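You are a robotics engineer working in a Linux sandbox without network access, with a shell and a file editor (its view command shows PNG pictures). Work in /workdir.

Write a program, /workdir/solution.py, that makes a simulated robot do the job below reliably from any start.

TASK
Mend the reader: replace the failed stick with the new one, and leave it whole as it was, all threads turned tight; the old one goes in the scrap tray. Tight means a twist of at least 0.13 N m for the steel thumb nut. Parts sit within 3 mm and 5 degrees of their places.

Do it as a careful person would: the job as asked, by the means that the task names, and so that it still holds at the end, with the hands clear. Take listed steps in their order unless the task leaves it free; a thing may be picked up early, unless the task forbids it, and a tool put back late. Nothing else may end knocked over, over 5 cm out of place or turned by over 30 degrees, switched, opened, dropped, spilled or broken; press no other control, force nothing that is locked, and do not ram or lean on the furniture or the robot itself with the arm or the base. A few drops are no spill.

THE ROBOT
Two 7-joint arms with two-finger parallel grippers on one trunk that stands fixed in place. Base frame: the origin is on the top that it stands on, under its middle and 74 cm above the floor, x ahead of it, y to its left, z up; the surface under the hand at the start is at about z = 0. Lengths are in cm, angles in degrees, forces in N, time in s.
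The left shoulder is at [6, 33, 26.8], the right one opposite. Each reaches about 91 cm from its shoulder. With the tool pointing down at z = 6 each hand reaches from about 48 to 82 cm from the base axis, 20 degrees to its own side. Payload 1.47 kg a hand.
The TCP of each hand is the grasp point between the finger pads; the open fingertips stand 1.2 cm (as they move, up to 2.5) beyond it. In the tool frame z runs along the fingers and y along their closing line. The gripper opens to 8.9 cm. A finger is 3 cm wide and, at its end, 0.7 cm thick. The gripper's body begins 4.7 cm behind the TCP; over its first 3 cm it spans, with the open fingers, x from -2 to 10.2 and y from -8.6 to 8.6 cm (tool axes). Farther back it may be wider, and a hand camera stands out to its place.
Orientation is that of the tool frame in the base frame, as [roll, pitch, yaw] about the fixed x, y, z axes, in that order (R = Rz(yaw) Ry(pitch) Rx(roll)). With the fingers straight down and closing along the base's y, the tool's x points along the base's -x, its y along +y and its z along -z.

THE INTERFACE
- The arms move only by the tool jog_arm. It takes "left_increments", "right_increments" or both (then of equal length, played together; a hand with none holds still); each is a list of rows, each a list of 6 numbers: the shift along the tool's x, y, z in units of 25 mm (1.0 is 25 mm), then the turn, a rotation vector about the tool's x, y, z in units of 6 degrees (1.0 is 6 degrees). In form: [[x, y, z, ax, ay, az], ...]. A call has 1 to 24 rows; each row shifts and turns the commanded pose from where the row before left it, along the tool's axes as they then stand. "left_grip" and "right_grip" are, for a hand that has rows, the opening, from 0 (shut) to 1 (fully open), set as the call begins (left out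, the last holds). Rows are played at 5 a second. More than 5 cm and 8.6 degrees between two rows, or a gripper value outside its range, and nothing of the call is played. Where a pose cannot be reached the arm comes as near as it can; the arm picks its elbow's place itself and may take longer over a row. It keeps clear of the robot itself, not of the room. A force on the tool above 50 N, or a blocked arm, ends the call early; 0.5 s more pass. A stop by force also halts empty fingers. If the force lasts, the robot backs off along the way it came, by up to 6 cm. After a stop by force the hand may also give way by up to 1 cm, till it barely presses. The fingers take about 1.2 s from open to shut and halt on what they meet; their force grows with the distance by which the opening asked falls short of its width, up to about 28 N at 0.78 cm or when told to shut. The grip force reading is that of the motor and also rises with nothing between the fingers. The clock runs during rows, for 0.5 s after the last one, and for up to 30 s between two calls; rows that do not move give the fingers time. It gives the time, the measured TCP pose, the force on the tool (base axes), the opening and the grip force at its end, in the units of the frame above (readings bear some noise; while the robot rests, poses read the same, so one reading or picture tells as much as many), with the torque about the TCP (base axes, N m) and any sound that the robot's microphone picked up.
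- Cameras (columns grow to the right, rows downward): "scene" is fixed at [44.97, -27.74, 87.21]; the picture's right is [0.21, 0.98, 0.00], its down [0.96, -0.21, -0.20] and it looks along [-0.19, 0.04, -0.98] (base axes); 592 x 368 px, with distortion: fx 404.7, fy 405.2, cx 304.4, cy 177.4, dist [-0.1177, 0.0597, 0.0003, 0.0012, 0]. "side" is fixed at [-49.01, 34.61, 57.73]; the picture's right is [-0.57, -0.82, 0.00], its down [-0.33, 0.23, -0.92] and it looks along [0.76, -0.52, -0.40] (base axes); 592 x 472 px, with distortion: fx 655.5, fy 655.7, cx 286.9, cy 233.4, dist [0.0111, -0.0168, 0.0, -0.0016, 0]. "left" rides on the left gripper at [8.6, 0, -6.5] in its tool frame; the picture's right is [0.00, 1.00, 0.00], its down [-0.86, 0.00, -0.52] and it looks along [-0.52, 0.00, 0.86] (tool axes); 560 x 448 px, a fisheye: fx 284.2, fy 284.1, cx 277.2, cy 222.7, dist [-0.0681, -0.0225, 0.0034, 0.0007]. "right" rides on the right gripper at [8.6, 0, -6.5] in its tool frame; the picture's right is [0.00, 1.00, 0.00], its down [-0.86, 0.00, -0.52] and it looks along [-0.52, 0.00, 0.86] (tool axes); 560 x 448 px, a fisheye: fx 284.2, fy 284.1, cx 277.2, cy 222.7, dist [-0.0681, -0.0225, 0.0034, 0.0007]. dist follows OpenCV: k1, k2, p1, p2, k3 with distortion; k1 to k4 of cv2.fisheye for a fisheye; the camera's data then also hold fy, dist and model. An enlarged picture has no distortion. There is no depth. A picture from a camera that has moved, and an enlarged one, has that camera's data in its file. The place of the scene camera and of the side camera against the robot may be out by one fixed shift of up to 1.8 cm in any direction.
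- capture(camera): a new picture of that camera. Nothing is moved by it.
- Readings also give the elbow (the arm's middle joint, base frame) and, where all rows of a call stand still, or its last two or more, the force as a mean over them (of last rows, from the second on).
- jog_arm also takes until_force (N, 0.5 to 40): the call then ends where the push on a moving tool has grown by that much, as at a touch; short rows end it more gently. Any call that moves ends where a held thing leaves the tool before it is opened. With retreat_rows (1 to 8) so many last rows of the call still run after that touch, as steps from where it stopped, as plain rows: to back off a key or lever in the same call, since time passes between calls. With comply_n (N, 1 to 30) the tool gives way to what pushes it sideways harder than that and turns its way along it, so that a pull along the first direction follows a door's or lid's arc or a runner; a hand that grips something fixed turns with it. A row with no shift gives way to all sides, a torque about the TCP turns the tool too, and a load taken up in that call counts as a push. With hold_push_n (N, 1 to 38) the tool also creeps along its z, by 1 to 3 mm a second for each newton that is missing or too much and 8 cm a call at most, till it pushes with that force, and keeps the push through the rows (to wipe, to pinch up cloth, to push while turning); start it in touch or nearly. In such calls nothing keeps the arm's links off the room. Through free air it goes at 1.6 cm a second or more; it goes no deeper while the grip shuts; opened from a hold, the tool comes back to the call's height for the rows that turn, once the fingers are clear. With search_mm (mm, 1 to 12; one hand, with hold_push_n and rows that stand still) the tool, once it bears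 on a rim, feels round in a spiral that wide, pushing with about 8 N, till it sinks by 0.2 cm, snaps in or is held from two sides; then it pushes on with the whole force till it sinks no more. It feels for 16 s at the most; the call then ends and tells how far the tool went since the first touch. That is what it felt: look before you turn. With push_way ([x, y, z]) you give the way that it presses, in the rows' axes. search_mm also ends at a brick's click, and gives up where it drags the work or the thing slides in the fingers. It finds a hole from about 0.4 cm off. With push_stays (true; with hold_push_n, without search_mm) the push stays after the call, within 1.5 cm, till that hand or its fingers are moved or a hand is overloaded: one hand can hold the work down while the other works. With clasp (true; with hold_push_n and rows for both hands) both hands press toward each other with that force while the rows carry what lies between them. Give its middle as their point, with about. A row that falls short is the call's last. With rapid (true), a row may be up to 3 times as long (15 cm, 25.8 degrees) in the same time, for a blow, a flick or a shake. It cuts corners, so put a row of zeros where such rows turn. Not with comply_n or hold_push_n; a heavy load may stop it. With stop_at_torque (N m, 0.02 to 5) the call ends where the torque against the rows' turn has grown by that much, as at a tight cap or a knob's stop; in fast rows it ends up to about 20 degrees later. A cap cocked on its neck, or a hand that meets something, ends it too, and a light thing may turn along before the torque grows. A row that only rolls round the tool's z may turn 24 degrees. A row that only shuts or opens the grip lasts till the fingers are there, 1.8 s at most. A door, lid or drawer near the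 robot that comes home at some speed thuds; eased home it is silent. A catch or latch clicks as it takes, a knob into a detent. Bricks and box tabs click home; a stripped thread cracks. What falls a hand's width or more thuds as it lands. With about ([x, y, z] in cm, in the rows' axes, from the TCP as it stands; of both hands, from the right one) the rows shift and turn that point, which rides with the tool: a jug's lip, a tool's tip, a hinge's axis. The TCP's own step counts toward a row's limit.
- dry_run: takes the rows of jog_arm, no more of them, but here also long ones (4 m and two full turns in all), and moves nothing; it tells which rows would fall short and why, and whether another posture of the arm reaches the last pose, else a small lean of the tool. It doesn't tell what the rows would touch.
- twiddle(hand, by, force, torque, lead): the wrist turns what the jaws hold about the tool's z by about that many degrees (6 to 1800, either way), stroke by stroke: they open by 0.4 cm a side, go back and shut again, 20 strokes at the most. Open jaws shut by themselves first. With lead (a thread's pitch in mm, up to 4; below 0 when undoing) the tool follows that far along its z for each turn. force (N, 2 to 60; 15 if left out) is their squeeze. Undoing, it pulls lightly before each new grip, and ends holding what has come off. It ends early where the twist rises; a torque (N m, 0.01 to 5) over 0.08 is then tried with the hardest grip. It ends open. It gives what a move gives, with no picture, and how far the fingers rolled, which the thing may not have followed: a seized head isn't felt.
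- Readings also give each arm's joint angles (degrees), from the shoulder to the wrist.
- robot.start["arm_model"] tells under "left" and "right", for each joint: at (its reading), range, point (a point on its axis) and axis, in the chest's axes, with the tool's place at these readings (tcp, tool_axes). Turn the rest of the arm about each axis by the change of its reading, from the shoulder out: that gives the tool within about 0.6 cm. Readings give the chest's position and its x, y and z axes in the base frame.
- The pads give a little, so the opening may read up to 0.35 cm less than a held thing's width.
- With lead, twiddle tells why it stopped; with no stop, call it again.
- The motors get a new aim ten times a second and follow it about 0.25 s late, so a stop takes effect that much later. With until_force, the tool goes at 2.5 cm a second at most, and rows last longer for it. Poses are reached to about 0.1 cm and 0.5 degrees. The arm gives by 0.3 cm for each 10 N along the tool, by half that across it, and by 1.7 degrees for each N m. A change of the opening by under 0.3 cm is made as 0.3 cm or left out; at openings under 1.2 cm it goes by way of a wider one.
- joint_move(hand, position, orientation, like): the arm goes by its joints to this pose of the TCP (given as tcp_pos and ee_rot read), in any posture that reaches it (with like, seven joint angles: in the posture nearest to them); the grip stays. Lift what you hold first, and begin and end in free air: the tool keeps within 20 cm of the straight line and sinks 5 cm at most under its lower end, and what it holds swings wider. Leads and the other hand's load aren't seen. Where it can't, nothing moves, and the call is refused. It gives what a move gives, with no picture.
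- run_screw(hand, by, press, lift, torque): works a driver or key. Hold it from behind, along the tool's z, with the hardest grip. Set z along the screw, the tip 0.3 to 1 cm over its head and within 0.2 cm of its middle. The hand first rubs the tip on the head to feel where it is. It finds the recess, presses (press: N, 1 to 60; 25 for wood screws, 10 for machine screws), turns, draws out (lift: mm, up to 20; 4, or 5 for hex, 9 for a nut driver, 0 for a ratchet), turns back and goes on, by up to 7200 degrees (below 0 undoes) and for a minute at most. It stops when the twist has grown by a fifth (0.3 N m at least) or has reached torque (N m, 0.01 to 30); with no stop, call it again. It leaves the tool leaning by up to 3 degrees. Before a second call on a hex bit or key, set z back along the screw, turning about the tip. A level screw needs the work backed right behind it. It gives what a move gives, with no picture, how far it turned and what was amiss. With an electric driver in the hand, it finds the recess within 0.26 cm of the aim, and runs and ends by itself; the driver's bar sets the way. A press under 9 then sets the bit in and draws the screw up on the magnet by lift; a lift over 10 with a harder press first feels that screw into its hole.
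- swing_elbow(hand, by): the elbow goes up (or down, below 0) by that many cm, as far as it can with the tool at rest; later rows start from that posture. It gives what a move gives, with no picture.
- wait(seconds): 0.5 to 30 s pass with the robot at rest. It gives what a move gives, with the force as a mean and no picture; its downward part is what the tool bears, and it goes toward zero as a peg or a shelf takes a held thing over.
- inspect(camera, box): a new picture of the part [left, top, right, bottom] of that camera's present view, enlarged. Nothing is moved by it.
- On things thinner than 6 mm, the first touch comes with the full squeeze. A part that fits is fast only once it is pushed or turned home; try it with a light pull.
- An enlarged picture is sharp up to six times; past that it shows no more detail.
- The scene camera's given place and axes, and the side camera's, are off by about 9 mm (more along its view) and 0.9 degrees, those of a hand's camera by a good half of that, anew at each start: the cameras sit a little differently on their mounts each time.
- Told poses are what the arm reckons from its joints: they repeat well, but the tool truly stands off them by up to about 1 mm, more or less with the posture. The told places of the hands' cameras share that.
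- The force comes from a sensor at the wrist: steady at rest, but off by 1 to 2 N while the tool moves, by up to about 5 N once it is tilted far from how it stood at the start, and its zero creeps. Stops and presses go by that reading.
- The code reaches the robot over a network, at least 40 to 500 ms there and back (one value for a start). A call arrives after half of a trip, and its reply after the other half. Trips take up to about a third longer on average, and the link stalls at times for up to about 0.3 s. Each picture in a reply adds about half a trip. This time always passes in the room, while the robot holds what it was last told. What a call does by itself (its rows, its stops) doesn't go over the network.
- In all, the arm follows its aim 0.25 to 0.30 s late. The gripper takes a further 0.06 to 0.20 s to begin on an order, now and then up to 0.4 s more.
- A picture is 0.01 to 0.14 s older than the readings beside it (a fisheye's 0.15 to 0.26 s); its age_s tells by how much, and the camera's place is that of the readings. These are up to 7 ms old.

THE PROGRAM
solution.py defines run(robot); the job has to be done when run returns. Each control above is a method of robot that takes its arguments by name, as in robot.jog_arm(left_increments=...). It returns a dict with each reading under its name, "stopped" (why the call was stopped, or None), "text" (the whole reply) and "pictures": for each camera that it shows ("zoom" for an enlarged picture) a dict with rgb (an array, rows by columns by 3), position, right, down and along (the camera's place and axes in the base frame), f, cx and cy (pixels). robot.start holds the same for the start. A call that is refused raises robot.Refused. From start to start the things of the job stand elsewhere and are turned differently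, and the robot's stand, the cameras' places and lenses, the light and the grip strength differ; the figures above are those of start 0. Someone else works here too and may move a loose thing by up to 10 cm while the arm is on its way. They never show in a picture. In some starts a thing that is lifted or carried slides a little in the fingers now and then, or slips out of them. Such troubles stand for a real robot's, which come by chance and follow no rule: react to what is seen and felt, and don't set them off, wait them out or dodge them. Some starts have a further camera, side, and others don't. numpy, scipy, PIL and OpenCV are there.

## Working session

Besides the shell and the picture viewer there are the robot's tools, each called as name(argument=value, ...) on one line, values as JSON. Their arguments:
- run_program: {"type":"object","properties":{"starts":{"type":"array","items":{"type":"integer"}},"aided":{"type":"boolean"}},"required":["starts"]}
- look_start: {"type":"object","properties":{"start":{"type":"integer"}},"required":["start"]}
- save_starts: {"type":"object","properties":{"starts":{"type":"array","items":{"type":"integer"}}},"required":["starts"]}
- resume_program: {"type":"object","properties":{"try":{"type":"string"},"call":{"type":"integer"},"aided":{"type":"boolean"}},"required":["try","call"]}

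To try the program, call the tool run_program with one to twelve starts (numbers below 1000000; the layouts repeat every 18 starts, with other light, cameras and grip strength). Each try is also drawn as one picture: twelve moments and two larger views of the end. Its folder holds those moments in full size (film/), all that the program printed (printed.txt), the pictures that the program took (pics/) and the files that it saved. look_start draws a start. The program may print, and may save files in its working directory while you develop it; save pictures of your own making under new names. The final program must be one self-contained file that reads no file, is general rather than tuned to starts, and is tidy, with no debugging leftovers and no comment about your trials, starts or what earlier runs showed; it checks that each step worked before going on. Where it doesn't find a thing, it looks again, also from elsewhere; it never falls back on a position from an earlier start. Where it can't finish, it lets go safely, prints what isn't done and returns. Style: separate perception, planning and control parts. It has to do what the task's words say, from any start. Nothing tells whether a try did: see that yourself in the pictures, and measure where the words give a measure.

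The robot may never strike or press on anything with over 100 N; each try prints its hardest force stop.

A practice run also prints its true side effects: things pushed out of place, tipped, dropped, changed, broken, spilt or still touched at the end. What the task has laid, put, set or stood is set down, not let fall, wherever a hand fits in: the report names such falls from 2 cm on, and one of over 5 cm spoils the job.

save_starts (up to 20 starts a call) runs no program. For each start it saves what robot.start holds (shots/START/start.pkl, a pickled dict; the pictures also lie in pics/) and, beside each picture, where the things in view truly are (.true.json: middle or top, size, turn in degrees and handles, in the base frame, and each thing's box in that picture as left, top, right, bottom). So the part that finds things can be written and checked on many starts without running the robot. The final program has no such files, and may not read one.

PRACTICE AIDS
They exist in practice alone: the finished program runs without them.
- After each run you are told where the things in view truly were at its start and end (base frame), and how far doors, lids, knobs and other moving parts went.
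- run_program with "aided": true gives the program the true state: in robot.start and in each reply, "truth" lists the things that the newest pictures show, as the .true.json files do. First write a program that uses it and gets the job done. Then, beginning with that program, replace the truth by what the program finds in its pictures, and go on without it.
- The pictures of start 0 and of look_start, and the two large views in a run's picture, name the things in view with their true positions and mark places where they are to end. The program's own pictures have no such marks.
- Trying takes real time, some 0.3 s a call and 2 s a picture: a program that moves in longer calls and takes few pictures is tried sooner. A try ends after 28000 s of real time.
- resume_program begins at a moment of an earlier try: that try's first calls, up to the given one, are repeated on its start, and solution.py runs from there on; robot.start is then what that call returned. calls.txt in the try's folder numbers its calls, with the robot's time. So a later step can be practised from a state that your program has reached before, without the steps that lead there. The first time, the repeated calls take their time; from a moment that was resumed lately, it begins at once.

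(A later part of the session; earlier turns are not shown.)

```bash
cd /workdir && cat src/43_scout.py src/46_handler.py
```

```text
class Scout(Mover):
    """Looks for things, moving the cameras where it must."""

    SURE, CLEAR = 0.52, 0.74    # the ratings from which a thing counts as seen, and as seen beyond doubt
    READER_SLACK = (0, 0, 0.15, 0.3, 0.3, 0)

    def __init__(self, robot):
        super().__init__(robot)
        self.overhead = Camera(robot, "scene", doubt=3.0)
        self.overhead_pose = self.overhead.first.pose
        self.fallen = {}    # the parts that lie anyhow, each with the views that showed it

    def view(self, arm, points=None):
        """A view from a hand, or from the overhead camera if there is no arm."""
        if arm is None:
            spheres = np.vstack([MAST[:-1]] + [each.chain.body(each.joints) for each in self.arms.values()])
            return self.overhead.view(self.overhead_pose, [Ball(ball[:3], ball[3] + 1.5) for ball in spheres], points)
        other = self.arms[other_hand(arm.name)]
        screens = [solid.grown(0.15) for solid in hand_solids(arm.pose, arm.opening)[:5]]
        if not other.at_rest:
            screens += [solid.grown(0.3) for solid in hand_solids(other.pose, other.opening)]
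        return arm.camera.view(arm.pose @ arm.mount, screens, points, arm.pose)

    def all_but(self, name):
        """The other things, made a little larger so that none, and so no twin, can be taken for this one."""
        return [solid.grown(0.15) for solid in self.world.solids(without=[name, *self.world.riders(name)])]

    def rate(self, arm, name, guess, focus=None):
        """Looks closely for a thing at about this pose."""
        shape, doubt = self.world.shape(name), (arm.camera if arm else self.overhead).doubt
        view = self.view(arm, frame_of(shape, guess, 1.3) if focus is None else around(focus, 6.5, 4.2, 1))
        slack = self.READER_SLACK if name == "reader" and arm else STILL
        if doubt:
            slack = (0, 0, doubt / 2, 1, 1, 0)
        ray = unit(place_of(guess) - view.eye)
        return best_of(identify(view, shape, shift(*depth * ray) @ guess, self.all_but(name), slack)
                       for depth in {0, -0.6 * doubt, 0.6 * doubt})

    def sightings(self, arm, name, middle, reach):
        """Searches a whole picture for a thing and rates the likeliest places."""
        shape = self.world.shape(name)
        for _, guess in search(self.view(arm), shape, middle, reach):
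            if self.world.knows(name):      # of the ways round that look alike, it is the nearest
                change = wrap(yaw_of(self.world.pose(name)) - yaw_of(guess))
                guess = guess @ turn(z=180 * (abs(change) > 90) if shape.repeat else change)
            yield self.rate(arm, name, guess)

    def note(self, name, sightings):
        """Takes the first clear sighting, or else the best one if that is good enough; gives its rating or 0."""
        best = Sighting(0.0, None)
        for sighting in sightings:
            best = best_of([best, sighting])
            if best.rating > self.CLEAR:
                break
        if best.rating < self.SURE:
            return 0.0
        self.world.put(name, best.pose)
        return best.rating

    def spot(self, arm, name, middle, reach):
        return self.note(name, self.sightings(arm, name, middle, reach))

    def tour(self, places, height):
        """Brings an empty hand over each of the places that one can reach; yields its arm and the place."""
        for place in places:
            with contextlib.suppress(Unreachable):
                yield self.hover_over(place, height), place

    def find(self, arm, name):
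        """Looks for a thing that is not where it was: nearby, from higher up, then all over the table."""
        last = self.world.pose(name)
        for height in (14, 22, 30):
            if arm.pose[2, 3] < height:
                arm.glide([lifted(arm.pose, height)])
            if self.spot(arm, name, place_of(last), 14):
                return
        if name in GRASPS and not arm.load:
            raise Dropped(f"the {name} is not where it was")
        self.discover(name)

    def discover(self, name):
        """Searches the table about the reader: from above, then with the hands where that left doubt."""
        self.clear_view()
        middle = place_of(self.world.pose("reader")) if self.world.knows("reader") else np.array([28.0, -14.0, 0.0])
        rating = self.spot(None, name, middle, 40)
        if rating < self.CLEAR:
            places = ([place_of(self.world.pose(name))] if rating else []) + self.floor.least_known(middle)
            if not any(self.spot(arm, name, place, 18) for arm, place in self.tour(places, 27)):
                raise Failure(f"the {name} is nowhere to be seen")
        self.world.put(name, levelled(self.world.pose(name)))

    def locate(self, arm, name, focus=None):
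        """Notes where a thing, with all that rides on it, is now; true if about where it was thought."""
        name = self.world.root(name)
        before = self.world.pose(name)
        if name in self.fallen:
            if not self.follow_fallen(arm, name):
                raise Dropped(f"the {name} is not where it fell")
        else:
            here = self.rate(arm, name, levelled(before), focus)
            if not self.note(name, itertools.chain([here], self.sightings(arm, name, place_of(before), 12))):
                self.find(arm, name)
                return False
        return near(name, before, self.world.pose(name), 1.3, 8)

    def refit(self, arm, name, spans):
        """Looks how a part sits in its place or in the fingers; tells whether it was seen there."""
        shape, guess = SHAPES[name], self.world.pose(name)
        view = self.view(arm, frame_of(shape, guess, 0.7))
        slack = (0.03, 0.03, 0.03, 0.3, 0.3, 0.3 * bool(shape.repeat))
        rating, pose = best_fit(view, shape, guess, spans, slack, self.world.solids(without=[name]))
        if rating > self.SURE:
            self.world.move(name, pose)
        return rating > self.SURE

    def rate_fallen(self, arm, name, guess, views=()):
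        """Looks closely for a part that lies anyhow, and fits it with the earlier views; gives all views too."""
        views = [*views, self.view(arm, frame_of(FALLEN_SHAPES[name], guess, 2.2))]
        return fit_fallen(views, FALLEN_SHAPES[name], guess, self.all_but(name), self.planner.random), views

    def follow_fallen(self, arm, name):
        """Adds a view to those of a fallen part; tells whether they all agree."""
        sighting, views = self.rate_fallen(arm, name, self.world.pose(name), self.fallen[name][:2])
        if sighting.rating > self.SURE:
            self.world.put(name, sighting.pose)
            self.fallen[name] = views
        return sighting.rating > self.SURE

    def find_fallen(self, name):
        """Looks for a part that lies anyhow, from all sides and then farther off, until two views agree on it."""
        grid, last = self.floor.grid, place_of(self.world.pose(name))
        for arm in self.arms.values():
            if arm.pose[2, 3] < 13:
                arm.glide([lifted(arm.pose, 13)], 1.5)
        tops = grid.grown(self.floor.terrain(self.world, without=[name]), SHAPES[name].radius + 1)
        offsets = np.vstack([[0, 0], polygon(0, 0, 6, 3), polygon(0, 0, 16, 6), polygon(0, 0, 30, 10)])
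        for arm, place in self.tour(last[:2] + offsets, 16):
            guesses = search_fallen(self.view(arm), name, place, 11, functools.partial(grid.read, tops))
            looks = [self.rate_fallen(arm, name, guess) for guess in guesses]
            sighting, views = max(looks, key=lambda look: look[0].rating, default=(Sighting(0.0, None), []))
            if sighting.rating > self.SURE:
                self.world.put(name, sighting.pose)
                self.fallen[name], azimuth = views, yaw_of(arm.pose)
                for side in (1, -1):
                    arm = self.hover_over(place_of(sighting.pose), 12, azimuth + side * np.array([70, 100, 130]))
                    if self.follow_fallen(arm, name):
                        return
        raise Failure(f"the {name} is nowhere to be seen")

    def map_table(self):
        self.clear_view()
        self.floor.forget()
        self.floor.update(self.view(None), self.world)

    def align_overhead(self):
        """Corrects the overhead camera's place by the reader, which the hands have measured."""
        self.clear_view()
        measured = self.world.pose("reader")
        if self.spot(None, "reader", place_of(measured), 6):
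            seen = flat(*place_of(self.world.pose("reader")), yaw_of(self.world.pose("reader")))
            if near("reader", measured, seen, 6, 3):
                self.overhead_pose, self.overhead.doubt = measured @ inverse(seen) @ self.overhead_pose, 0.0
        self.world.put("reader", measured)

    def calibrate(self, arm):
        """Finds how the hand's camera sits on the hand, from five views of the reader."""
        for _ in range(4):
            stations = self.planner.calibration_poses(arm.name, self.world.pose("reader"))
            self.travel(arm, raised(stations[0], 6), stations[0])
            if not self.spot(arm, "reader", place_of(self.world.pose("reader")), 7):
                self.find(arm, "reader")
                continue
            shape, pose = self.world.shape("reader"), self.world.pose("reader")
            views, poses = [], []
            for station in self.planner.calibration_poses(arm.name, pose):
                if not self.travel(arm, station):
                    continue
                view = self.view(arm, frame_of(shape, pose, 1.5))
                fit = fit_shape([view], shape, pose, (1.6, 1.6, 1.2, 0, 0, 2.5), (0, 0, 0, 1, 1, 0))
                if fit.found > self.SURE:
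                    views.append(view)
                    poses.append(fit.pose)
            if len(views) >= 4:
                mount, pose, miss = fit_mount(views, shape, poses, arm.mount)
                if miss < 0.9:
                    arm.mount, arm.camera.doubt = mount, 0.0
                    self.world.put("reader", pose)
                    return
        raise Failure(f"the {arm.name} camera could not be calibrated")


class Handler(Scout):
    """Takes parts, carries them and sets them down."""

    HOVER = 4.5     # how far over its work a hand stops to look
    TRIES = ((0, 0), (0, 0.1), (0, -0.1), (0.12, 0), (-0.12, 0))

    def __init__(self, robot):
        super().__init__(robot)
        self.parking = Parking(self.arms, self.world, self.floor)

    def goals(self, places, grasp):
        """The tool poses that put a part, held like this, in each place, and their costs."""
        poses = np.array([self.world.at(place) for place in places])
        return poses @ grasp, [place.cost for place in places] + 100 * ~clear_of_table(poses @ grasp, poses)

    def ways_to_hold(self, name, places):
        """The grasps of a part where it is: (spin of the part, grasp, cost)."""
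        world = self.world
        if name in self.fallen:
            options = fallen_grasps(name, world.pose(name), world.solids(without=[name]), self.planner.random)
            return [(spin, grasp, cost + self.goals(places, grasp)[1].min()) for spin, grasp, cost in options]
        free_yaw = not SHAPES[name].repeat and world.root(name) != "reader"
        return [(turn(z=yaw), *grasp) for yaw in range(0, 360, 30 if free_yaw else 360) for grasp in grasps_of(name)]

    def reach_for(self, name, places=(), swing=0.0, place_swing=0.0):
        """Brings an open hand over a part and measures it; gives the arm and the grasp.

        places: where the part may have to go next.
        """
        world = self.world
        for _ in range(5):
            options = self.ways_to_hold(name, places)
            hand, index = self.planner.choose_visit(
                [world.pose(name) @ spin @ grasp for spin, grasp, _ in options], swing=swing,
                goals=(lambda k: self.goals(places, options[k][1])) if places else None, goal_swing=place_swing,
                extra=np.array([cost for _, _, cost in options]))
            spin, grasp, _ = options[index]
            world.put(name, world.offset(name) @ spin, world.parent(name))
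            arm, tool = self.use(hand), world.pose(name) @ grasp
            arm.grip(GRASPS[name].opening)
            focus = world.pose(name) if world.root(name) == "reader" else None
            if self.travel(arm, raised(tool, self.HOVER), tool, swing) and self.locate(arm, name, focus):
                return arm, grasp
        raise Unreachable(f"no hand gets over the {name}")

    def come_down(self, arm, tool, way=UP):
        """Brings the fingers round a part, from that side; tells whether they got there freely."""
        above = shift(*2.4 * unit(way - way @ tool[:3, 1] * tool[:3, 1])) @ tool
        if arm.feel(above, 6, 0.5):
            return False
        arm.settle(above)
        arm.zero_force()
        return not arm.feel(tool, 5, 0.4) and arm.is_at(tool, 0.25) or arm.is_at(tool, 0.12)

    def close_on(self, arm, grasp):
        """Shuts the fingers hard; tells whether they hold something of the grasp's width."""
        arm.grip(grasp.width - 1)
        return abs(arm.opening - grasp.width) < 0.25

    def attach(self, arm, name, tool):
        """Notes that the fingers shut on the part at this tool pose, which centred and squared it."""
        held = inverse(tool) @ self.world.pose(name)
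        square = turn(y=np.degrees(np.arctan2(held[0, 2], held[2, 2]))) @ turn(z=0 if held[1, 1] > 0 else 180)
        self.world.put(name, shift(held[0, 3], 0, held[2, 3]) @ square, arm.name)

    def release(self, arm, place):
        name = arm.load
        self.world.put(name, place.offset, place.parent)
        self.fallen.pop(name, None)
        arm.grip(GRASPS[name].opening)
        arm.rise(self.HOVER)

    def take(self, name, places, place_swing=0.0):
        """Picks a part up; gives the arm that has it."""
        world = self.world
        for _ in range(4):
            arm, grasp = self.reach_for(name, places, place_swing=place_swing)
            parent, offset = world.parent(name), world.offset(name)
            if self.come_down(arm, world.pose(name) @ grasp) and self.close_on(arm, GRASPS[name]):
                tool = arm.pose
                self.attach(arm, name, tool)
                arm.feel(raised(tool, 2.2), 9, 0.25)
                if arm.push[2] > -4:    # more would be the reader, caught on the part
                    return arm
                arm.feel(tool, 8, 0.3)
                world.put(name, offset, parent)
            arm.grip(GRASPS[name].opening)
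            arm.rise(self.HOVER)
        raise Failure(f"the {name} could not be picked up")

    def carry_to(self, arm, places, swing=0.0):
        """Carries the load over one of its places, measures both and gives that place."""
        world, name = self.world, arm.load
        long_part = SHAPES[name].radius > 6
        for _ in range(5):
            tools, costs = self.goals(places, inverse(world.offset(name)))
            index = self.planner.choose_goal(arm.name, tools, costs, swing)
            place, hover = places[index], raised(tools[index], 3.0)
            if place.parent and long_part:      # it would hide its place
                sides = np.array([hover @ shift(y=aside) for aside in (-7, 7)])
                hover = sides[self.planner.choose_goal(arm.name, sides)]
                hover = lifted(hover, self.planner.clear_height(arm.name, hover[None]))
            focus = world.at(place) if place.parent == "reader" and not long_part else None
            arrived = self.travel(arm, hover, tools[index], swing)
            if arrived and (place.parent is None or self.locate(arm, place.parent, focus)):
                self.check_load(arm)
                return place
        raise Unreachable(f"the hand does not get over the place for the {name}")

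    def check_load(self, arm):
        """Measures how the load sits in the fingers, in which it may have slid."""
        for spans in ((0.4, 0, 0.3, 0, 5, 0), (1.2, 0, 0.8, 0, 16, 0)):
            if self.refit(arm, arm.load, spans):
                return

    def tool_for(self, arm, pose):
        return pose @ inverse(self.world.offset(arm.load))

    def height_over(self, arm, pose):
        return self.world.pose(arm.load)[2, 3] - pose[2, 3]

    def set_down(self, arm, pose):
        """Lowers the load to this pose, or until the fingers touch just short of it; tells whether it went."""
        droop = -carry(self.tool_for(arm, pose), finger_points(arm.opening))[:, 2].min()
        pose = raised(pose, max(droop, 0))
        tool = self.tool_for(arm, pose)
        arm.settle(raised(tool, self.height_over(arm, pose)))
        if not arm.feel(raised(tool, 0.5), 5, 0.4):
            arm.feel(raised(tool, -0.4), 3.5, 0.1)
        return self.height_over(arm, pose) < 0.35

    def thread_on(self, arm, pose, depth):
        """Starts the load on studs or in a hole that it meets so far above this pose."""
        for x, y in self.TRIES:
            tool = self.tool_for(arm, pose @ shift(x, y))
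            arm.move(raised(tool, self.height_over(arm, pose)), raised(tool, depth + 0.35), pace=1.5)
            arm.settle(raised(tool, depth + 0.35))
            arm.zero_force()
            for wiggled in (False, True):
                if wiggled:
                    arm.wiggle()
                arm.feel(raised(arm.aim, depth - 0.5 - self.height_over(arm, pose)), 4.5, 0.09)
                if self.height_over(arm, pose) < depth - 0.3:
                    return True
            arm.rise(0.5)
        return False

    def slide_on(self, arm, pose, depth):
        """Starts the load like that and lowers it all the way; tells whether it is down."""
        if not self.thread_on(arm, pose, depth):
            return False
        arm.feel(raised(arm.aim, -self.height_over(arm, pose) - 0.1), 7, 0.12)
        return self.height_over(arm, pose) < 0.18

    def put_aside(self, arm, pose):
        """Lowers the load to one of its refuges; tells whether it went."""
        if arm.load != "plug" or lean_of(pose) > 45:
            return self.set_down(arm, pose)
        self.slide_on(arm, pose, PIN_LENGTH)
        return self.height_over(arm, pose) < PIN_LENGTH - 0.3

    def refuges(self, name):
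        """Where a part can wait.  The plug can't stand on its pin, so it is stood in the bore of a nut."""
        if name == "plug":
            places = [Place(nut, flat(0, 0, NUT_HEIGHT, yaw)) for nut in NUTS for yaw in range(0, 360, 45)]
        else:
            places = self.parking.places(name)
        if name in self.fallen and name in LYING:   # if one grasp can't right it, it is laid where the next one can
            spots = [place.offset for place in self.parking.places(name, 40)]
            costs = self.planner.ease_of([spot @ shift(-2, 0, 2.5) @ pointing_down(0, -60) for spot in spots])
            places += [Place(None, spots[k] @ rest, 4 + costs[k])
                       for k in np.argsort(costs)[:8] for rest in LYING[name]]
        return places

    def move_part(self, name, places, lower, swing=0.0):
        """One try to put a part, which a hand may have already, in one of its places."""
        arm = self.arms.get(self.world.parent(name)) or self.take(name, places, swing)
        place = self.carry_to(arm, places, swing)
        if lower(arm, self.world.at(place)):
            self.release(arm, place)
            return self.confirm(arm, name)
        arm.rise(2.5)
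        if place.parent is None:
            self.floor.block(carry(place.offset, SHAPES[name].corners()))
        return False

    def transfer(self, name, places=None, lower=None, swing=0.0):
        """Puts a part in one of its places, or aside if none is given.

        A part that fell, or that no hand brings there in one go, is first put aside.
        lower: brings an arm's load down to a pose and tells whether it went.
        """
        detour = False
        for _ in range(9):
            try:
                if places is None or detour or name in self.fallen:
                    detour = not self.move_part(name, self.refuges(name), self.put_aside)
                    if places is None and not detour:
                        return
                elif self.move_part(name, places, lower, swing):
                    return
            except Dropped as drop:
                print(f"Trouble: {drop}; looking for it.")
                self.find_fallen(name)
            except Unreachable as trouble:
                print(f"Trouble: {trouble}; trying another way.")
                detour = True
        raise Failure(f"the {name} does not go into its place")

    def confirm(self, arm, name):
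        """Looks whether a part that was let go stands in its place; if not, it counts as fallen."""
        world = self.world
        place = Place(world.parent(name), world.offset(name))
        if place.parent:
            self.locate(arm, name, world.pose(name) if place.parent == "reader" else None)
        limits = (1.0, 8) if place.parent in (None, "tray") else (0.35, 4)
        spans = (0.5, 0.3, 0.2, 0, 2, 0) if "stick" in name else (0.5, 0.5, 0, 0, 0, 3 * bool(SHAPES[name].repeat))
        upright = lean_of(world.pose(name)) < 45
        if not (upright and self.refit(arm, name, spans) and near(name, world.at(place), world.pose(name), *limits)):
            self.find_fallen(name)
            if not (upright and near(name, world.at(place), world.pose(name), *limits)):
                return False
            del self.fallen[name]
            world.put(name, inverse(world.at(Place(place.parent, UPRIGHT))) @ world.pose(name), place.parent)
        if place.parent and SHAPES[name].repeat < 360:      # it is centred by its bore or pin
            world.put(name, place.offset, place.parent)
        return True
```

```bash
cd /workdir && cat src/50_job.py
```

```text
# ======================================================================================
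# The job
# ======================================================================================

class Job(Handler):
    SWING = 23.5        # how far the jaws may roll to each side beside the hood
    TIGHT, JUST_TIGHT = 0.22, 0.17      # N m, the second for jaws that slip; the task asks for 0.13 at least
    PLUG_HOLDS, STICK_HOLDS = (36, 38, 40), (25, 32, 36)    # how hard the reader is held down, from try to try

    def __init__(self, robot):
        super().__init__(robot)
        self.seats = dict(SEATS)

    def steps(self):
        first, second = NUTS
        return [("find the reader, the new stick and the tray", self.survey),
                ("undo the first nut", lambda: self.unscrew(first)),
                ("put the first nut aside", lambda: self.transfer(first)),
                ("undo the second nut", lambda: self.unscrew(second)),
                ("put the second nut aside", lambda: self.transfer(second)),
                ("take the hood off", lambda: self.transfer("hood")),
                ("take the heat sink off", lambda: self.transfer("heat sink")),
                ("look into the reader", self.look_inside),
                ("pull the plug", self.pull_plug),
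                ("draw the old stick from its socket", self.unseat_stick),
                ("put the old stick in the tray", self.scrap_stick),
                ("lay the new stick in", self.lay_stick),
                ("push the new stick home", self.seat_stick),
                ("push the plug in", self.fit_plug),
                ("put the heat sink on", lambda: self.fit_cover("heat sink")),
                ("put the hood on", lambda: self.fit_cover("hood")),
                ("put the first nut on", lambda: self.fit_nut(first)),
                ("tighten the first nut", lambda: self.tighten(first)),
                ("put the second nut on", lambda: self.fit_nut(second)),
                ("tighten the second nut", lambda: self.tighten(second)),
                ("check the work", self.check)]

    def seat(self, name):
        return self.world.pose("reader") @ self.seats[name]

    # ---- finding things

    def survey(self):
        world = self.world
        for name in SEATS:
            if name != "new stick":
                world.put(name, SEATS[name], "reader")
        self.discover("reader")
        self.map_table()
        for hand in HANDS[::-1]:
            self.calibrate(self.use(hand))
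        self.align_overhead()
        self.discover("tray")
        self.discover("new stick")
        self.map_table()

    def look_over(self, name):
        """Looks at a thing from straight above; gives the arm that did."""
        for _ in range(4):
            pose = self.world.pose(name)
            arm = self.hover_over(place_of(pose), 12, yaw_of(pose) + np.arange(0, 360, 45))
            if self.locate(arm, name):
                return arm
        raise Failure(f"the {name} does not stay where it is seen")

    def look_inside(self):
        """Only the open reader shows at which end its socket is."""
        before = self.world.pose("reader")
        self.look_over("reader")
        if apart(before, self.world.pose("reader"))[1] > 90:
            for name in ("heat sink", "hood", *NUTS):
                self.seats[name] = turn(z=180) @ self.seats[name]

    # ---- nuts

    def grab_nut(self, nut, way):
        """Puts open jaws round a nut, rolled back for a stroke; gives the arm and that pose."""
        for _ in range(3):
            arm, grasp = self.reach_for(nut, swing=self.SWING)
            start = self.seat(nut) @ grasp @ turn(z=-way * self.SWING)
            if self.come_down(arm, start):
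                return arm, start
            arm.rise(self.HOVER)
        raise Failure(f"the fingers can't get round the {nut}")

    def stroke(self, arm, way, firm, **options):
        """Shuts the jaws and rolls them through one stroke, a firm one slowly; way 1 tightens and -1 undoes."""
        rows, squeeze = (12, 1.0) if firm else (2, 0.4)
        roll = [0, 0, 0, 0, 0, way * 2 * self.SWING / rows]
        stopped = arm.jog([STILL] + [roll] * rows, NUT_GRASP.width - squeeze, **options)
        if abs(arm.opening - NUT_GRASP.width) > 0.3:
            raise Failure("the nut is not between the fingers")
        return stopped

    def swing_back(self, arm, start):
        roll = np.clip(between(arm.aim, start)[5] / 2, -24, 24)
        arm.jog([STILL] + [[0, 0, 0, 0, 0, roll]] * 2, NUT_GRASP.width + 0.6)

    def unscrew(self, nut):
        arm, start = self.grab_nut(nut, -1)
        for count in range(1, 80):
            self.stroke(arm, -1, firm=count <= 2)
            if count >= 42 and count % 3 == 0 and self.light_pull(arm) < 1.6:
                arm.grip(NUT_GRASP.opening)
                arm.rise(self.HOVER)
                self.world.put(nut, raised(self.seats[nut], THREAD_LENGTH), "reader")
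                return
            self.swing_back(arm, start)
        raise Failure(f"the {nut} does not come off its thread")

    @staticmethod
    def light_pull(arm):
        """Pulls lightly at what the jaws hold and lets it down again; gives the force that it withstood."""
        rest, lift = arm.force, arm.step_along(UP, 0.13)
        arm.jog([lift, lift, STILL, STILL])
        pull = rest[2] - arm.force[2]
        arm.jog([-lift, -lift])
        return pull

    def fit_nut(self, nut):
        place = Place("reader", raised(self.seats[nut], THREAD_LENGTH))
        self.transfer(nut, [place], functools.partial(self.slide_on, depth=STUD_TOP - place.offset[2, 3]),
                      self.SWING)

    def run_down(self, arm, start):
        """Turns a nut until two strokes in a row have ended at the full twist; tells whether they did."""
        stops = 0
        for count in range(70):
            twist = self.TIGHT if count < 56 else self.JUST_TIGHT
            stopped = self.stroke(arm, 1, firm=stops > 0 or count >= 40, stop_at_torque=twist)
            stops = stops + 1 if stopped and "torque" in stopped else 0
            if stops == 2:
                return True
            self.swing_back(arm, start)
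        return False

    def tighten(self, nut):
        for _ in range(3):
            arm, start = self.grab_nut(nut, 1)
            tight = self.run_down(arm, start)
            arm.grip(NUT_GRASP.opening)
            arm.rise(self.HOVER)
            self.world.put(nut, self.seats[nut], "reader")
            self.locate(arm, nut, self.seat(nut))
            seen = self.refit(arm, nut, (0, 0, 0.7, 0, 0, 0))
            if tight and seen and near(nut, self.seat(nut), self.world.pose(nut), 0.25, 4):
                return
        raise Failure(f"the {nut} does not come tight on the hood")

    # ---- covers

    def fit_cover(self, name):
        place = Place("reader", self.seats[name])
        self.transfer(name, [place], functools.partial(self.slide_on, depth=STUD_TOP - place.offset[2, 3]))

    # ---- work with two hands

    def take_places(self, holds, works):
        """Brings one hand near a hold on the reader and the other near its work on it.

        Gives the holding arm, its tool pose, the working arm and its pose in the reader's frame.
        """
        world = self.world
        for _ in range(4):
            hand, *chosen = self.planner.choose_pair(*[[(world.pose("reader") @ pose, *rest) for pose, *rest in options]
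                                                       for options in (holds, works)])
            holder, worker = self.use(hand), self.arms[other_hand(hand)]
            hold, work = holds[chosen[0]], works[chosen[1]]
            if self.stand_by(holder, *hold[:2]):
                tool = world.pose("reader") @ hold[0]
                if self.stand_by(worker, *work[:2]):
                    return holder, tool, worker, work[0]
            self.stand_back(holder, worker)
        raise Failure("the hands do not get to their places at the reader")

    def stand_by(self, arm, pose, opening):
        tool = self.world.pose("reader") @ pose
        arm.grip(opening)
        return self.travel(arm, tool @ shift(z=-5.5), tool) and self.locate(arm, "reader")

    def stand_back(self, holder, worker):
        """Draws the free hands back along their fingers, and sends the holding one away."""
        for arm in (worker, holder):
            if not arm.at_rest and not arm.load:
                arm.move(arm.pose @ shift(z=-8), pace=1.5)
        self.rest(holder)

    def join_in(self, worker, work, grasp):
        """Grips with the second hand once the first has its hold; tells whether that went well."""
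        if not self.locate(worker, "reader", self.world.pose("reader") @ work):
            return False
        tool = self.world.pose("reader") @ work
        return self.come_down(worker, tool, -tool[:3, 2]) and self.close_on(worker, grasp)

    @staticmethod
    def press_down(arm, tool, force):
        """Leans shut fingers on the reader until they bear this force."""
        if arm.feel(raised(tool, 0.7), 6, 0.5):
            return False
        arm.zero_force()
        arm.feel(raised(tool, -0.4), 4, 0.15)
        return arm.is_at(tool, 0.4) and arm.bear(force)

    def pull_plug(self):
        grasp = GRASPS["plug"]
        works = [(SEATS["plug"] @ turn(z=yaw) @ pose, grasp.opening, cost + abs(yaw) / 40)
                 for yaw in (0, -25, 25) for pose, cost in grasps_of("plug")]
        for force in self.PLUG_HOLDS:
            holder, hold, worker, work = self.take_places(stick_presses(), works)
            to_socket = self.world.pose("reader")[:3, 0]    # a press away from it would unseat the stick
            if self.press_down(holder, hold, force * UP - 3 * to_socket) and self.join_in(worker, work, grasp):
                tool = worker.pose
                if worker.urge(UP, 0.6 * force + 5, 1.2):
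                    worker.feel(raised(tool, 1.6), 8, 0.2)
                is_out = worker.push[2] > -3.5 and abs(worker.opening - grasp.width) < 0.25
                worker.ease()
                if is_out:
                    self.attach(worker, "plug", tool)
            holder.ease()
            if not worker.load:
                worker.grip(grasp.opening)
            self.stand_back(holder, worker)
            if worker.load:
                return self.transfer("plug")
        raise Failure("the plug does not come out")

    def fit_plug(self):
        """Stands the plug in its hole and presses it home; without a click it has to withstand a light pull."""
        places = [Place("reader", raised(SEATS["plug"], PLUG_PROUD) @ turn(z=yaw), abs(yaw) / 40)
                  for yaw in (0, -20, 20)]
        for _ in range(3):
            self.transfer("plug", places, functools.partial(self.slide_on, depth=PIN_LENGTH - PLUG_PROUD))
            if self.press_plug() or self.plug_holds():
                return self.world.put("plug", SEATS["plug"], "reader")
        raise Failure("the plug does not go home")

    def press_plug(self):
        """Presses on the plug with shut fingers; tells whether it clicked."""
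        poses, _, costs = map(np.array, zip(*plug_presses()))
        for _ in range(4):
            hand, index = self.planner.choose_visit(self.world.pose("reader") @ poses, extra=costs)
            arm = self.use(hand)
            if self.stand_by(arm, poses[index], 0.0):
                self.press_down(arm, self.world.pose("reader") @ poses[index], 39 * UP)
                clicked = bool(arm.heard)
                arm.ease()
                arm.rise(self.HOVER)
                return clicked
        return False

    def plug_holds(self):
        arm, grasp = self.reach_for("plug")
        holds = (self.come_down(arm, self.world.pose("plug") @ grasp) and self.close_on(arm, GRASPS["plug"])
                 and self.light_pull(arm) > 2.5)
        arm.grip(GRASPS["plug"].opening)
        arm.rise(self.HOVER)
        return holds

    def slide_stick(self, name, way, travel, force):
        """Pushes (way 1) or pulls (-1) the stick in the bay while the other hand holds the reader down."""
        works = [(self.world.offset(name) @ shift(-0.1) @ pose, STICK_GRASP.opening, cost)
                 for pose, cost in grasps_of(name)]
        holder, hold, worker, work = self.take_places(plate_presses(), works)
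        if self.press_down(holder, hold, force * UP) and self.join_in(worker, work, STICK_GRASP):
            tool, along = worker.pose, way * self.world.pose("reader")[:3, 0]
            if way > 0:
                worker.bear(4 * UP)
            if worker.urge(along, force + 3, travel) and way < 0:
                worker.ease()
                worker.feel(shift(*travel * along) @ tool, 4, 0.1)
            worker.ease()
        worker.grip(STICK_GRASP.opening)
        holder.ease()
        self.stand_back(holder, worker)
        self.measure_stick(worker, name)

    def measure_stick(self, arm, name):
        """How far the stick lies behind its seat."""
        seat = self.seats[name]
        self.world.put(name, seat @ shift(-STICK_TRAVEL / 2), "reader")
        self.locate(arm, "reader")
        if not self.refit(arm, name, (0.7, 0.15, 0, 0, 0, 1.5)):
            raise Failure(f"the {name} is not in the bay")
        self.locate(arm, "reader")

    def stick_gap(self, name):
        return self.seats[name][0, 3] - self.world.offset(name)[0, 3]

    def unseat_stick(self):
        self.measure_stick(self.look_over("reader"), "old stick")
        for force in self.STICK_HOLDS:
            self.slide_stick("old stick", -1, max(STICK_TRAVEL - self.stick_gap("old stick"), 0.1), force)
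            if self.stick_gap("old stick") > STICK_TRAVEL - 0.14:
                return
        raise Failure("the old stick does not leave its socket")

    def seat_stick(self):
        for force in self.STICK_HOLDS:
            self.slide_stick("new stick", 1, self.stick_gap("new stick") + 0.6, force)
            if self.stick_gap("new stick") < 0.12:
                self.world.put("new stick", self.seats["new stick"], "reader")
                return
        raise Failure("the new stick does not go home")

    # ---- sticks

    def scrap_stick(self):
        places = [Place("tray", flat(x, 0, TRAY_FLOOR, yaw) @ shift(0.28), abs(x) / 2)
                  for x in (0, -1.2, 1.2) for yaw in (0, 180)]
        self.transfer("old stick", places, self.set_down)

    def lay_stick(self):
        place = Place("reader", SEATS["new stick"] @ shift(-STICK_TRAVEL - 0.04))
        self.transfer("new stick", [place], functools.partial(self.slide_on, depth=0.45))

    # ---- the end

    def check(self):
        """A last look at the whole reader; then the hands go away."""
        self.look_over("reader")
        self.clear_view()

    def let_go(self):
        """Sets down what is still held, if need be where the hand is, and takes the hands away."""
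        for arm in sorted(self.arms.values(), key=lambda arm: bool(arm.load)):
            with contextlib.suppress(Failure):
                if arm.load:
                    self.transfer(arm.load)
            with contextlib.suppress(Failure):
                if arm.load:
                    arm.feel(raised(arm.pose, -arm.pose[2, 3]), 4, 0.4)
                    self.release(arm, Place(None, self.world.pose(arm.load)))
                elif not arm.at_rest:
                    arm.ease()
                    arm.grip(arm.opening + 1.2)
                    arm.glide([arm.pose @ shift(z=-8)], 1.0)
        with contextlib.suppress(Failure):
            self.clear_view()


def run(robot):
    job = Job(robot)
    steps = job.steps()
    for index, (label, step) in enumerate(steps):
        try:
            step()
        except Failure as trouble:
            print(f"Could not {label}: {trouble}.")
            job.let_go()
            print("Not done: " + "; ".join(label for label, _ in steps[index:]) + ".")
            return
    print("The reader is mended.")
```

```bash
cd /workdir && cat src/20_vision.py
```

```text
# ======================================================================================
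# Perception
# ======================================================================================

def camera_pose(picture):
    pose = np.eye(4)
    axes = np.column_stack([picture["right"], picture["down"], picture["along"]])
    pose[:3, :3] = Rotation.from_matrix(axes).as_matrix()
    pose[:3, 3] = picture["position"]
    return pose


class View:
    """A picture, the camera that took it and the bodies that may stand in its way."""

    def __init__(self, picture, pose, screens=(), tool=None):
        self.lens = {key: value for key, value in picture.items() if key != "rgb"}
        self.rgb = np.ascontiguousarray(picture["rgb"])
        self.pose, self.screens, self.tool = pose, list(screens), tool
        self.size = np.array(self.rgb.shape[1::-1])
        self.smooth = cv2.GaussianBlur(self.rgb.astype(np.float32), (0, 0), 1.0)

    @property
    def eye(self):
        return self.pose[:3, 3]

    def project(self, points):
        return project(self.lens, self.pose, points)

    def scale(self, point):
        """Pixels for each cm at this point."""
        return self.lens["f"] / np.linalg.norm(point - self.eye)

    def sees(self, points, solids=(), border=3):
        pixels = self.project(points)
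        seen = ((pixels > border) & (pixels < self.size - 1 - border)).all(1)
        seen &= unit(points - self.eye) @ self.pose[:3, 2] > 0.45
        for solid in itertools.chain(solids, self.screens):
            seen[seen] = ~solid.hides(points[seen], self.eye)
        return seen

    def colours(self, pixels):
        """The smoothed colours at an array of pixels of shape (rows, columns, 2)."""
        return cv2.remap(self.smooth, pixels.astype(np.float32), None, cv2.INTER_LINEAR,
                         borderMode=cv2.BORDER_REPLICATE)


def project(lens, pose, points):
    local = (points - pose[:3, 3]) @ pose[:3, :3]
    xy = local[..., :2] / np.maximum(local[..., 2:], 1e-3)
    model, k = lens.get("model"), lens.get("dist")
    if model == "fisheye":
        radius = np.maximum(np.linalg.norm(xy, axis=-1, keepdims=True), 1e-9)
        angle = np.arctan(radius)
        xy = xy / radius * angle * np.polyval([k[3], k[2], k[1], k[0], 1], angle ** 2)
    elif k is not None:
        x, y = xy[..., 0], xy[..., 1]
        square = np.minimum(x * x + y * y, 4.0)
        gain = np.polyval([k[4], k[1], k[0], 1], square)
        xy = np.stack([x * gain + 2 * k[2] * x * y + k[3] * (square + 2 * x * x),
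                       y * gain + k[2] * (square + 2 * y * y) + 2 * k[3] * x * y], -1)
    return xy * [lens["f"], lens.get("fy", lens["f"])] + [lens["cx"], lens["cy"]]


class Camera:
    """Takes whole or enlarged pictures with one of the robot's cameras.

    doubt: how far its told place may be off along its view, as long as it is not calibrated.
    """

    def __init__(self, robot, name, doubt):
        picture = robot.start["pictures"][name]
        self.robot, self.name, self.doubt = robot, name, doubt
        self.first = View(picture, camera_pose(picture))

    def view(self, pose, screens, points=None, tool=None):
        """A view from this pose, enlarged to the points if there are any."""
        if points is None:
            return View(self.robot.capture(camera=self.name)["pictures"][self.name], pose, screens, tool)
        size = self.first.size
        pixels = np.clip(project(self.first.lens, pose, points), 0, size)
        low, high = pixels.min(0), pixels.max(0)
        half = np.minimum(max((high - low)[0] / 2, (high - low)[1] / 1.6, 45) * np.array([1, 0.8]), size / 2 - 1)
        middle = np.clip((low + high) / 2, half, size - half)
        box = [int(value) for value in (*(middle - half), *(middle + half))]
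        return View(self.robot.inspect(camera=self.name, box=box)["pictures"]["zoom"], pose, screens, tool)


class Outline:
    """The edge points of a shape that one view shows, and the picture's contrast across them."""

    PITCH = 0.5     # pixels between the samples across an edge

    def __init__(self, view, shape, pose, reach, others=()):
        points, tangents, weights = shape.edges_for(carry(inverse(pose), view.eye))
        world = carry(pose, points)
        solids = [solid.moved(pose) for solid in shape.solids] + list(others)
        seen = view.sees(world, solids)
        self.view, self.points, self.weights = view, points[seen], weights[seen]
        self.share = weights[seen].sum() / weights.sum()
        self.pixels = view.project(world[seen])
        along = unit(view.project(world[seen] + 0.01 * tangents[seen] @ pose[:3, :3].T) - self.pixels)
        self.normals = np.c_[-along[:, 1], along[:, 0]]
        self.half = int(np.ceil((reach + 3) / self.PITCH))
        self.offsets = np.arange(-self.half, self.half + 1) * self.PITCH
        self.contrast = np.zeros((len(self.points), len(self.offsets)), np.float32)
        if len(self.points):
            across = self.pixels[:, None] + self.offsets[None, :, None] * self.normals[:, None]
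            colours = np.mean([view.colours(across + step * along[:, None]) for step in (-2, 0, 2)], 0)
            slope = np.gradient(colours, self.PITCH, axis=1)
            self.contrast = np.linalg.norm(slope, axis=2) / np.sqrt(3)

    def offsets_at(self, pose, camera=None):
        """How far each point lies across its edge, in pixels, for another pose or camera."""
        camera = self.view.pose if camera is None else camera
        pixels = project(self.view.lens, camera, carry(pose, self.points))
        return ((pixels - self.pixels) * self.normals).sum(1)

    def rates(self, pose):
        """The change of those offsets with each of the pose's six steps."""
        here = self.offsets_at(pose)
        return np.column_stack([(self.offsets_at(nudge(pose, 0.01 * axis)) - here) / 0.01
                                for axis in np.eye(6)])

    def ridges(self, width):
        """Near 1 on an edge of the picture, falling off within that many pixels."""
        strength = self.contrast / (self.contrast + 3.0) * self.peaks()
        span = int(2 * width / self.PITCH) + 1
        spread = np.zeros_like(strength)
        padded = np.pad(strength, ((0, 0), (span, span)))
        for k in range(-span, span + 1):
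            fade = np.exp(-0.5 * (k * self.PITCH / width) ** 2)
            spread = np.maximum(spread, fade * padded[:, span + k:span + k + strength.shape[1]])
        return spread

    def peaks(self):
        c = self.contrast
        found = np.zeros(c.shape, bool)
        found[:, 1:-1] = (c[:, 1:-1] >= c[:, :-2]) & (c[:, 1:-1] > c[:, 2:]) & (c[:, 1:-1] > 1.2)
        return found

    def nearest_edges(self, offsets, width):
        """For each point the offset of the likeliest edge near it, and that edge's strength."""
        c, rows = self.contrast, np.arange(len(self.contrast))
        merit = np.sqrt(c) * self.peaks() * np.exp(-0.5 * ((self.offsets - offsets[:, None]) / width) ** 2)
        best = np.clip(merit.argmax(1), 1, c.shape[1] - 2)
        before, peak, after = c[rows, best - 1], c[rows, best], c[rows, best + 1]
        fine = 0.5 * (before - after) / np.minimum(before - 2 * peak + after, -1e-6)
        strength = np.where(merit[rows, best] > 0.02, peak / (peak + 3.0), 0)
        return self.offsets[best] + np.clip(fine, -1, 1) * self.PITCH, strength

    def match(self, pose):
        """The share of the points that lie on edges; a match of parallel edges alone counts for little."""
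        offsets, tolerance = self.offsets_at(pose), max(1.2, 0.045 * self.view.scale(place_of(pose)))
        edges, strength = self.nearest_edges(offsets, tolerance)
        hits = (np.abs(edges - offsets) < tolerance) & (strength > 0.35)
        found, total = ((self.normals.T * weights) @ self.normals for weights in (self.weights * hits, self.weights))
        return (np.linalg.det(found + 0.5 * np.eye(2)) / np.linalg.det(total + np.eye(2))) ** 0.5


class Fit:
    """A shape's pose, the share of its edges that was in view and the share of those found."""

    def __init__(self, pose, seen=0.0, found=0.0):
        self.pose, self.seen, self.found = pose, seen, found


def outlines_near(views, shape, pose, reach, others=()):
    """The outlines in those views that show enough of the shape, for poses up to so many cm off."""
    outlines = [Outline(view, shape, pose, 5 + 1.3 * reach * view.scale(place_of(pose)), others) for view in views]
    return [outline for outline in outlines if len(outline.points) >= 8]


def edge_scores(outlines, pose, steps, coarseness):
    """How many points each step from the pose puts on edges, blurred by that share of the steps' spread."""
    scores = np.zeros(len(steps))
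    for outline in outlines:
        offsets = outline.rates(pose).astype(np.float32) @ steps.T.astype(np.float32)
        ridges = outline.ridges(max(coarseness * offsets.std(), 1.0)) * outline.weights[:, None]
        index = np.rint(offsets / outline.PITCH).astype(np.int32) + outline.half
        scores += np.take_along_axis(ridges, np.clip(index, 0, 2 * outline.half), 1).sum(0)
    return scores


def best_on_grid(outlines, pose, spans):
    """The pose within the spans of its six steps that puts the most points on edges."""
    count = 17 if np.count_nonzero(spans) <= 3 else 11
    steps = np.array(list(itertools.product(*[np.linspace(-span, span, count) if span else [0.0] for span in spans])))
    return nudge(pose, steps[edge_scores(outlines, pose, steps, 1.6 / (count - 1)).argmax()])


def robust_weights(misses, strength, width):
    return strength / (1 + (misses / (0.5 * width)) ** 2) ** 2


def fit_shape(views, shape, guess, spans, slack=(0, 0, 0, 0, 0, 0), others=()):
    """Finds a shape near a guess.

    spans: how far to search along the guess's six steps (four of them at most).
    slack: how far the remaining steps are likely to be off.
    """
    pose, spans = guess, np.array(spans, float)
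    for lengths in (spans, spans / 3, spans / 9, 0 * spans):
        reach = np.hypot(np.linalg.norm(lengths[:3]), np.radians(max(lengths[3:])) * shape.radius)
        outlines = outlines_near(views, shape, pose, reach, others)
        if not outlines:
            return Fit(guess)
        if lengths.any():
            pose = best_on_grid(outlines, pose, lengths)
    prior = 1 / np.maximum(np.maximum(spans, slack), 1e-5) ** 2
    for width in (3.0, 2.5, 2.0, 1.5, 1.5, 1.2):
        normal, pull = np.diag(prior), -prior * between(guess, pose)
        for outline in outlines:
            offsets, rates = outline.offsets_at(pose), outline.rates(pose)
            edges, strength = outline.nearest_edges(offsets, width)
            weights = 0.3 * outline.weights * robust_weights(edges - offsets, strength, width)
            normal = normal + rates.T @ (rates * weights[:, None])
            pull = pull + rates.T @ (weights * (edges - offsets))
        pose = nudge(pose, np.linalg.solve(normal, pull))
    return Fit(pose, max(outline.share for outline in outlines), min(outline.match(pose) for outline in outlines))


def fit_mount(views, shape, poses, mount):
    """A hand camera's pose on its tool, from views of one shape at rest.

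    poses: the shape's pose as each view alone gives it with the mount as it stands.
    """
    matches = []
    for view, pose in zip(views, poses):
        outline = Outline(view, shape, pose, 4)
        edges, strength = outline.nearest_edges(np.zeros(len(outline.points)), 1.5)
        matches.append((outline, edges, outline.weights * robust_weights(edges, strength, 1.5)))
    start = flat(*np.mean([place_of(pose)[:2] for pose in poses], 0), 0, yaw_of(poses[0]))

    def unpack(x):
        return nudge(mount, x[:6]), nudge(start, [x[6], x[7], 0, *x[8:]])

    def misses(x):
        camera, pose = unpack(x)
        return np.concatenate([np.sqrt(weights) * (outline.offsets_at(pose, outline.view.tool @ camera) - edges)
                               for outline, edges, weights in matches])

    x = np.zeros(11)
    for _ in range(5):
        here = misses(x)
        rates = np.column_stack([(misses(x + 0.01 * axis) - here) / 0.01 for axis in np.eye(11)])
        x = x - np.linalg.solve(rates.T @ rates + np.eye(11), rates.T @ here + x)
    return (*unpack(x), np.sqrt(np.mean(misses(x) ** 2)))
```

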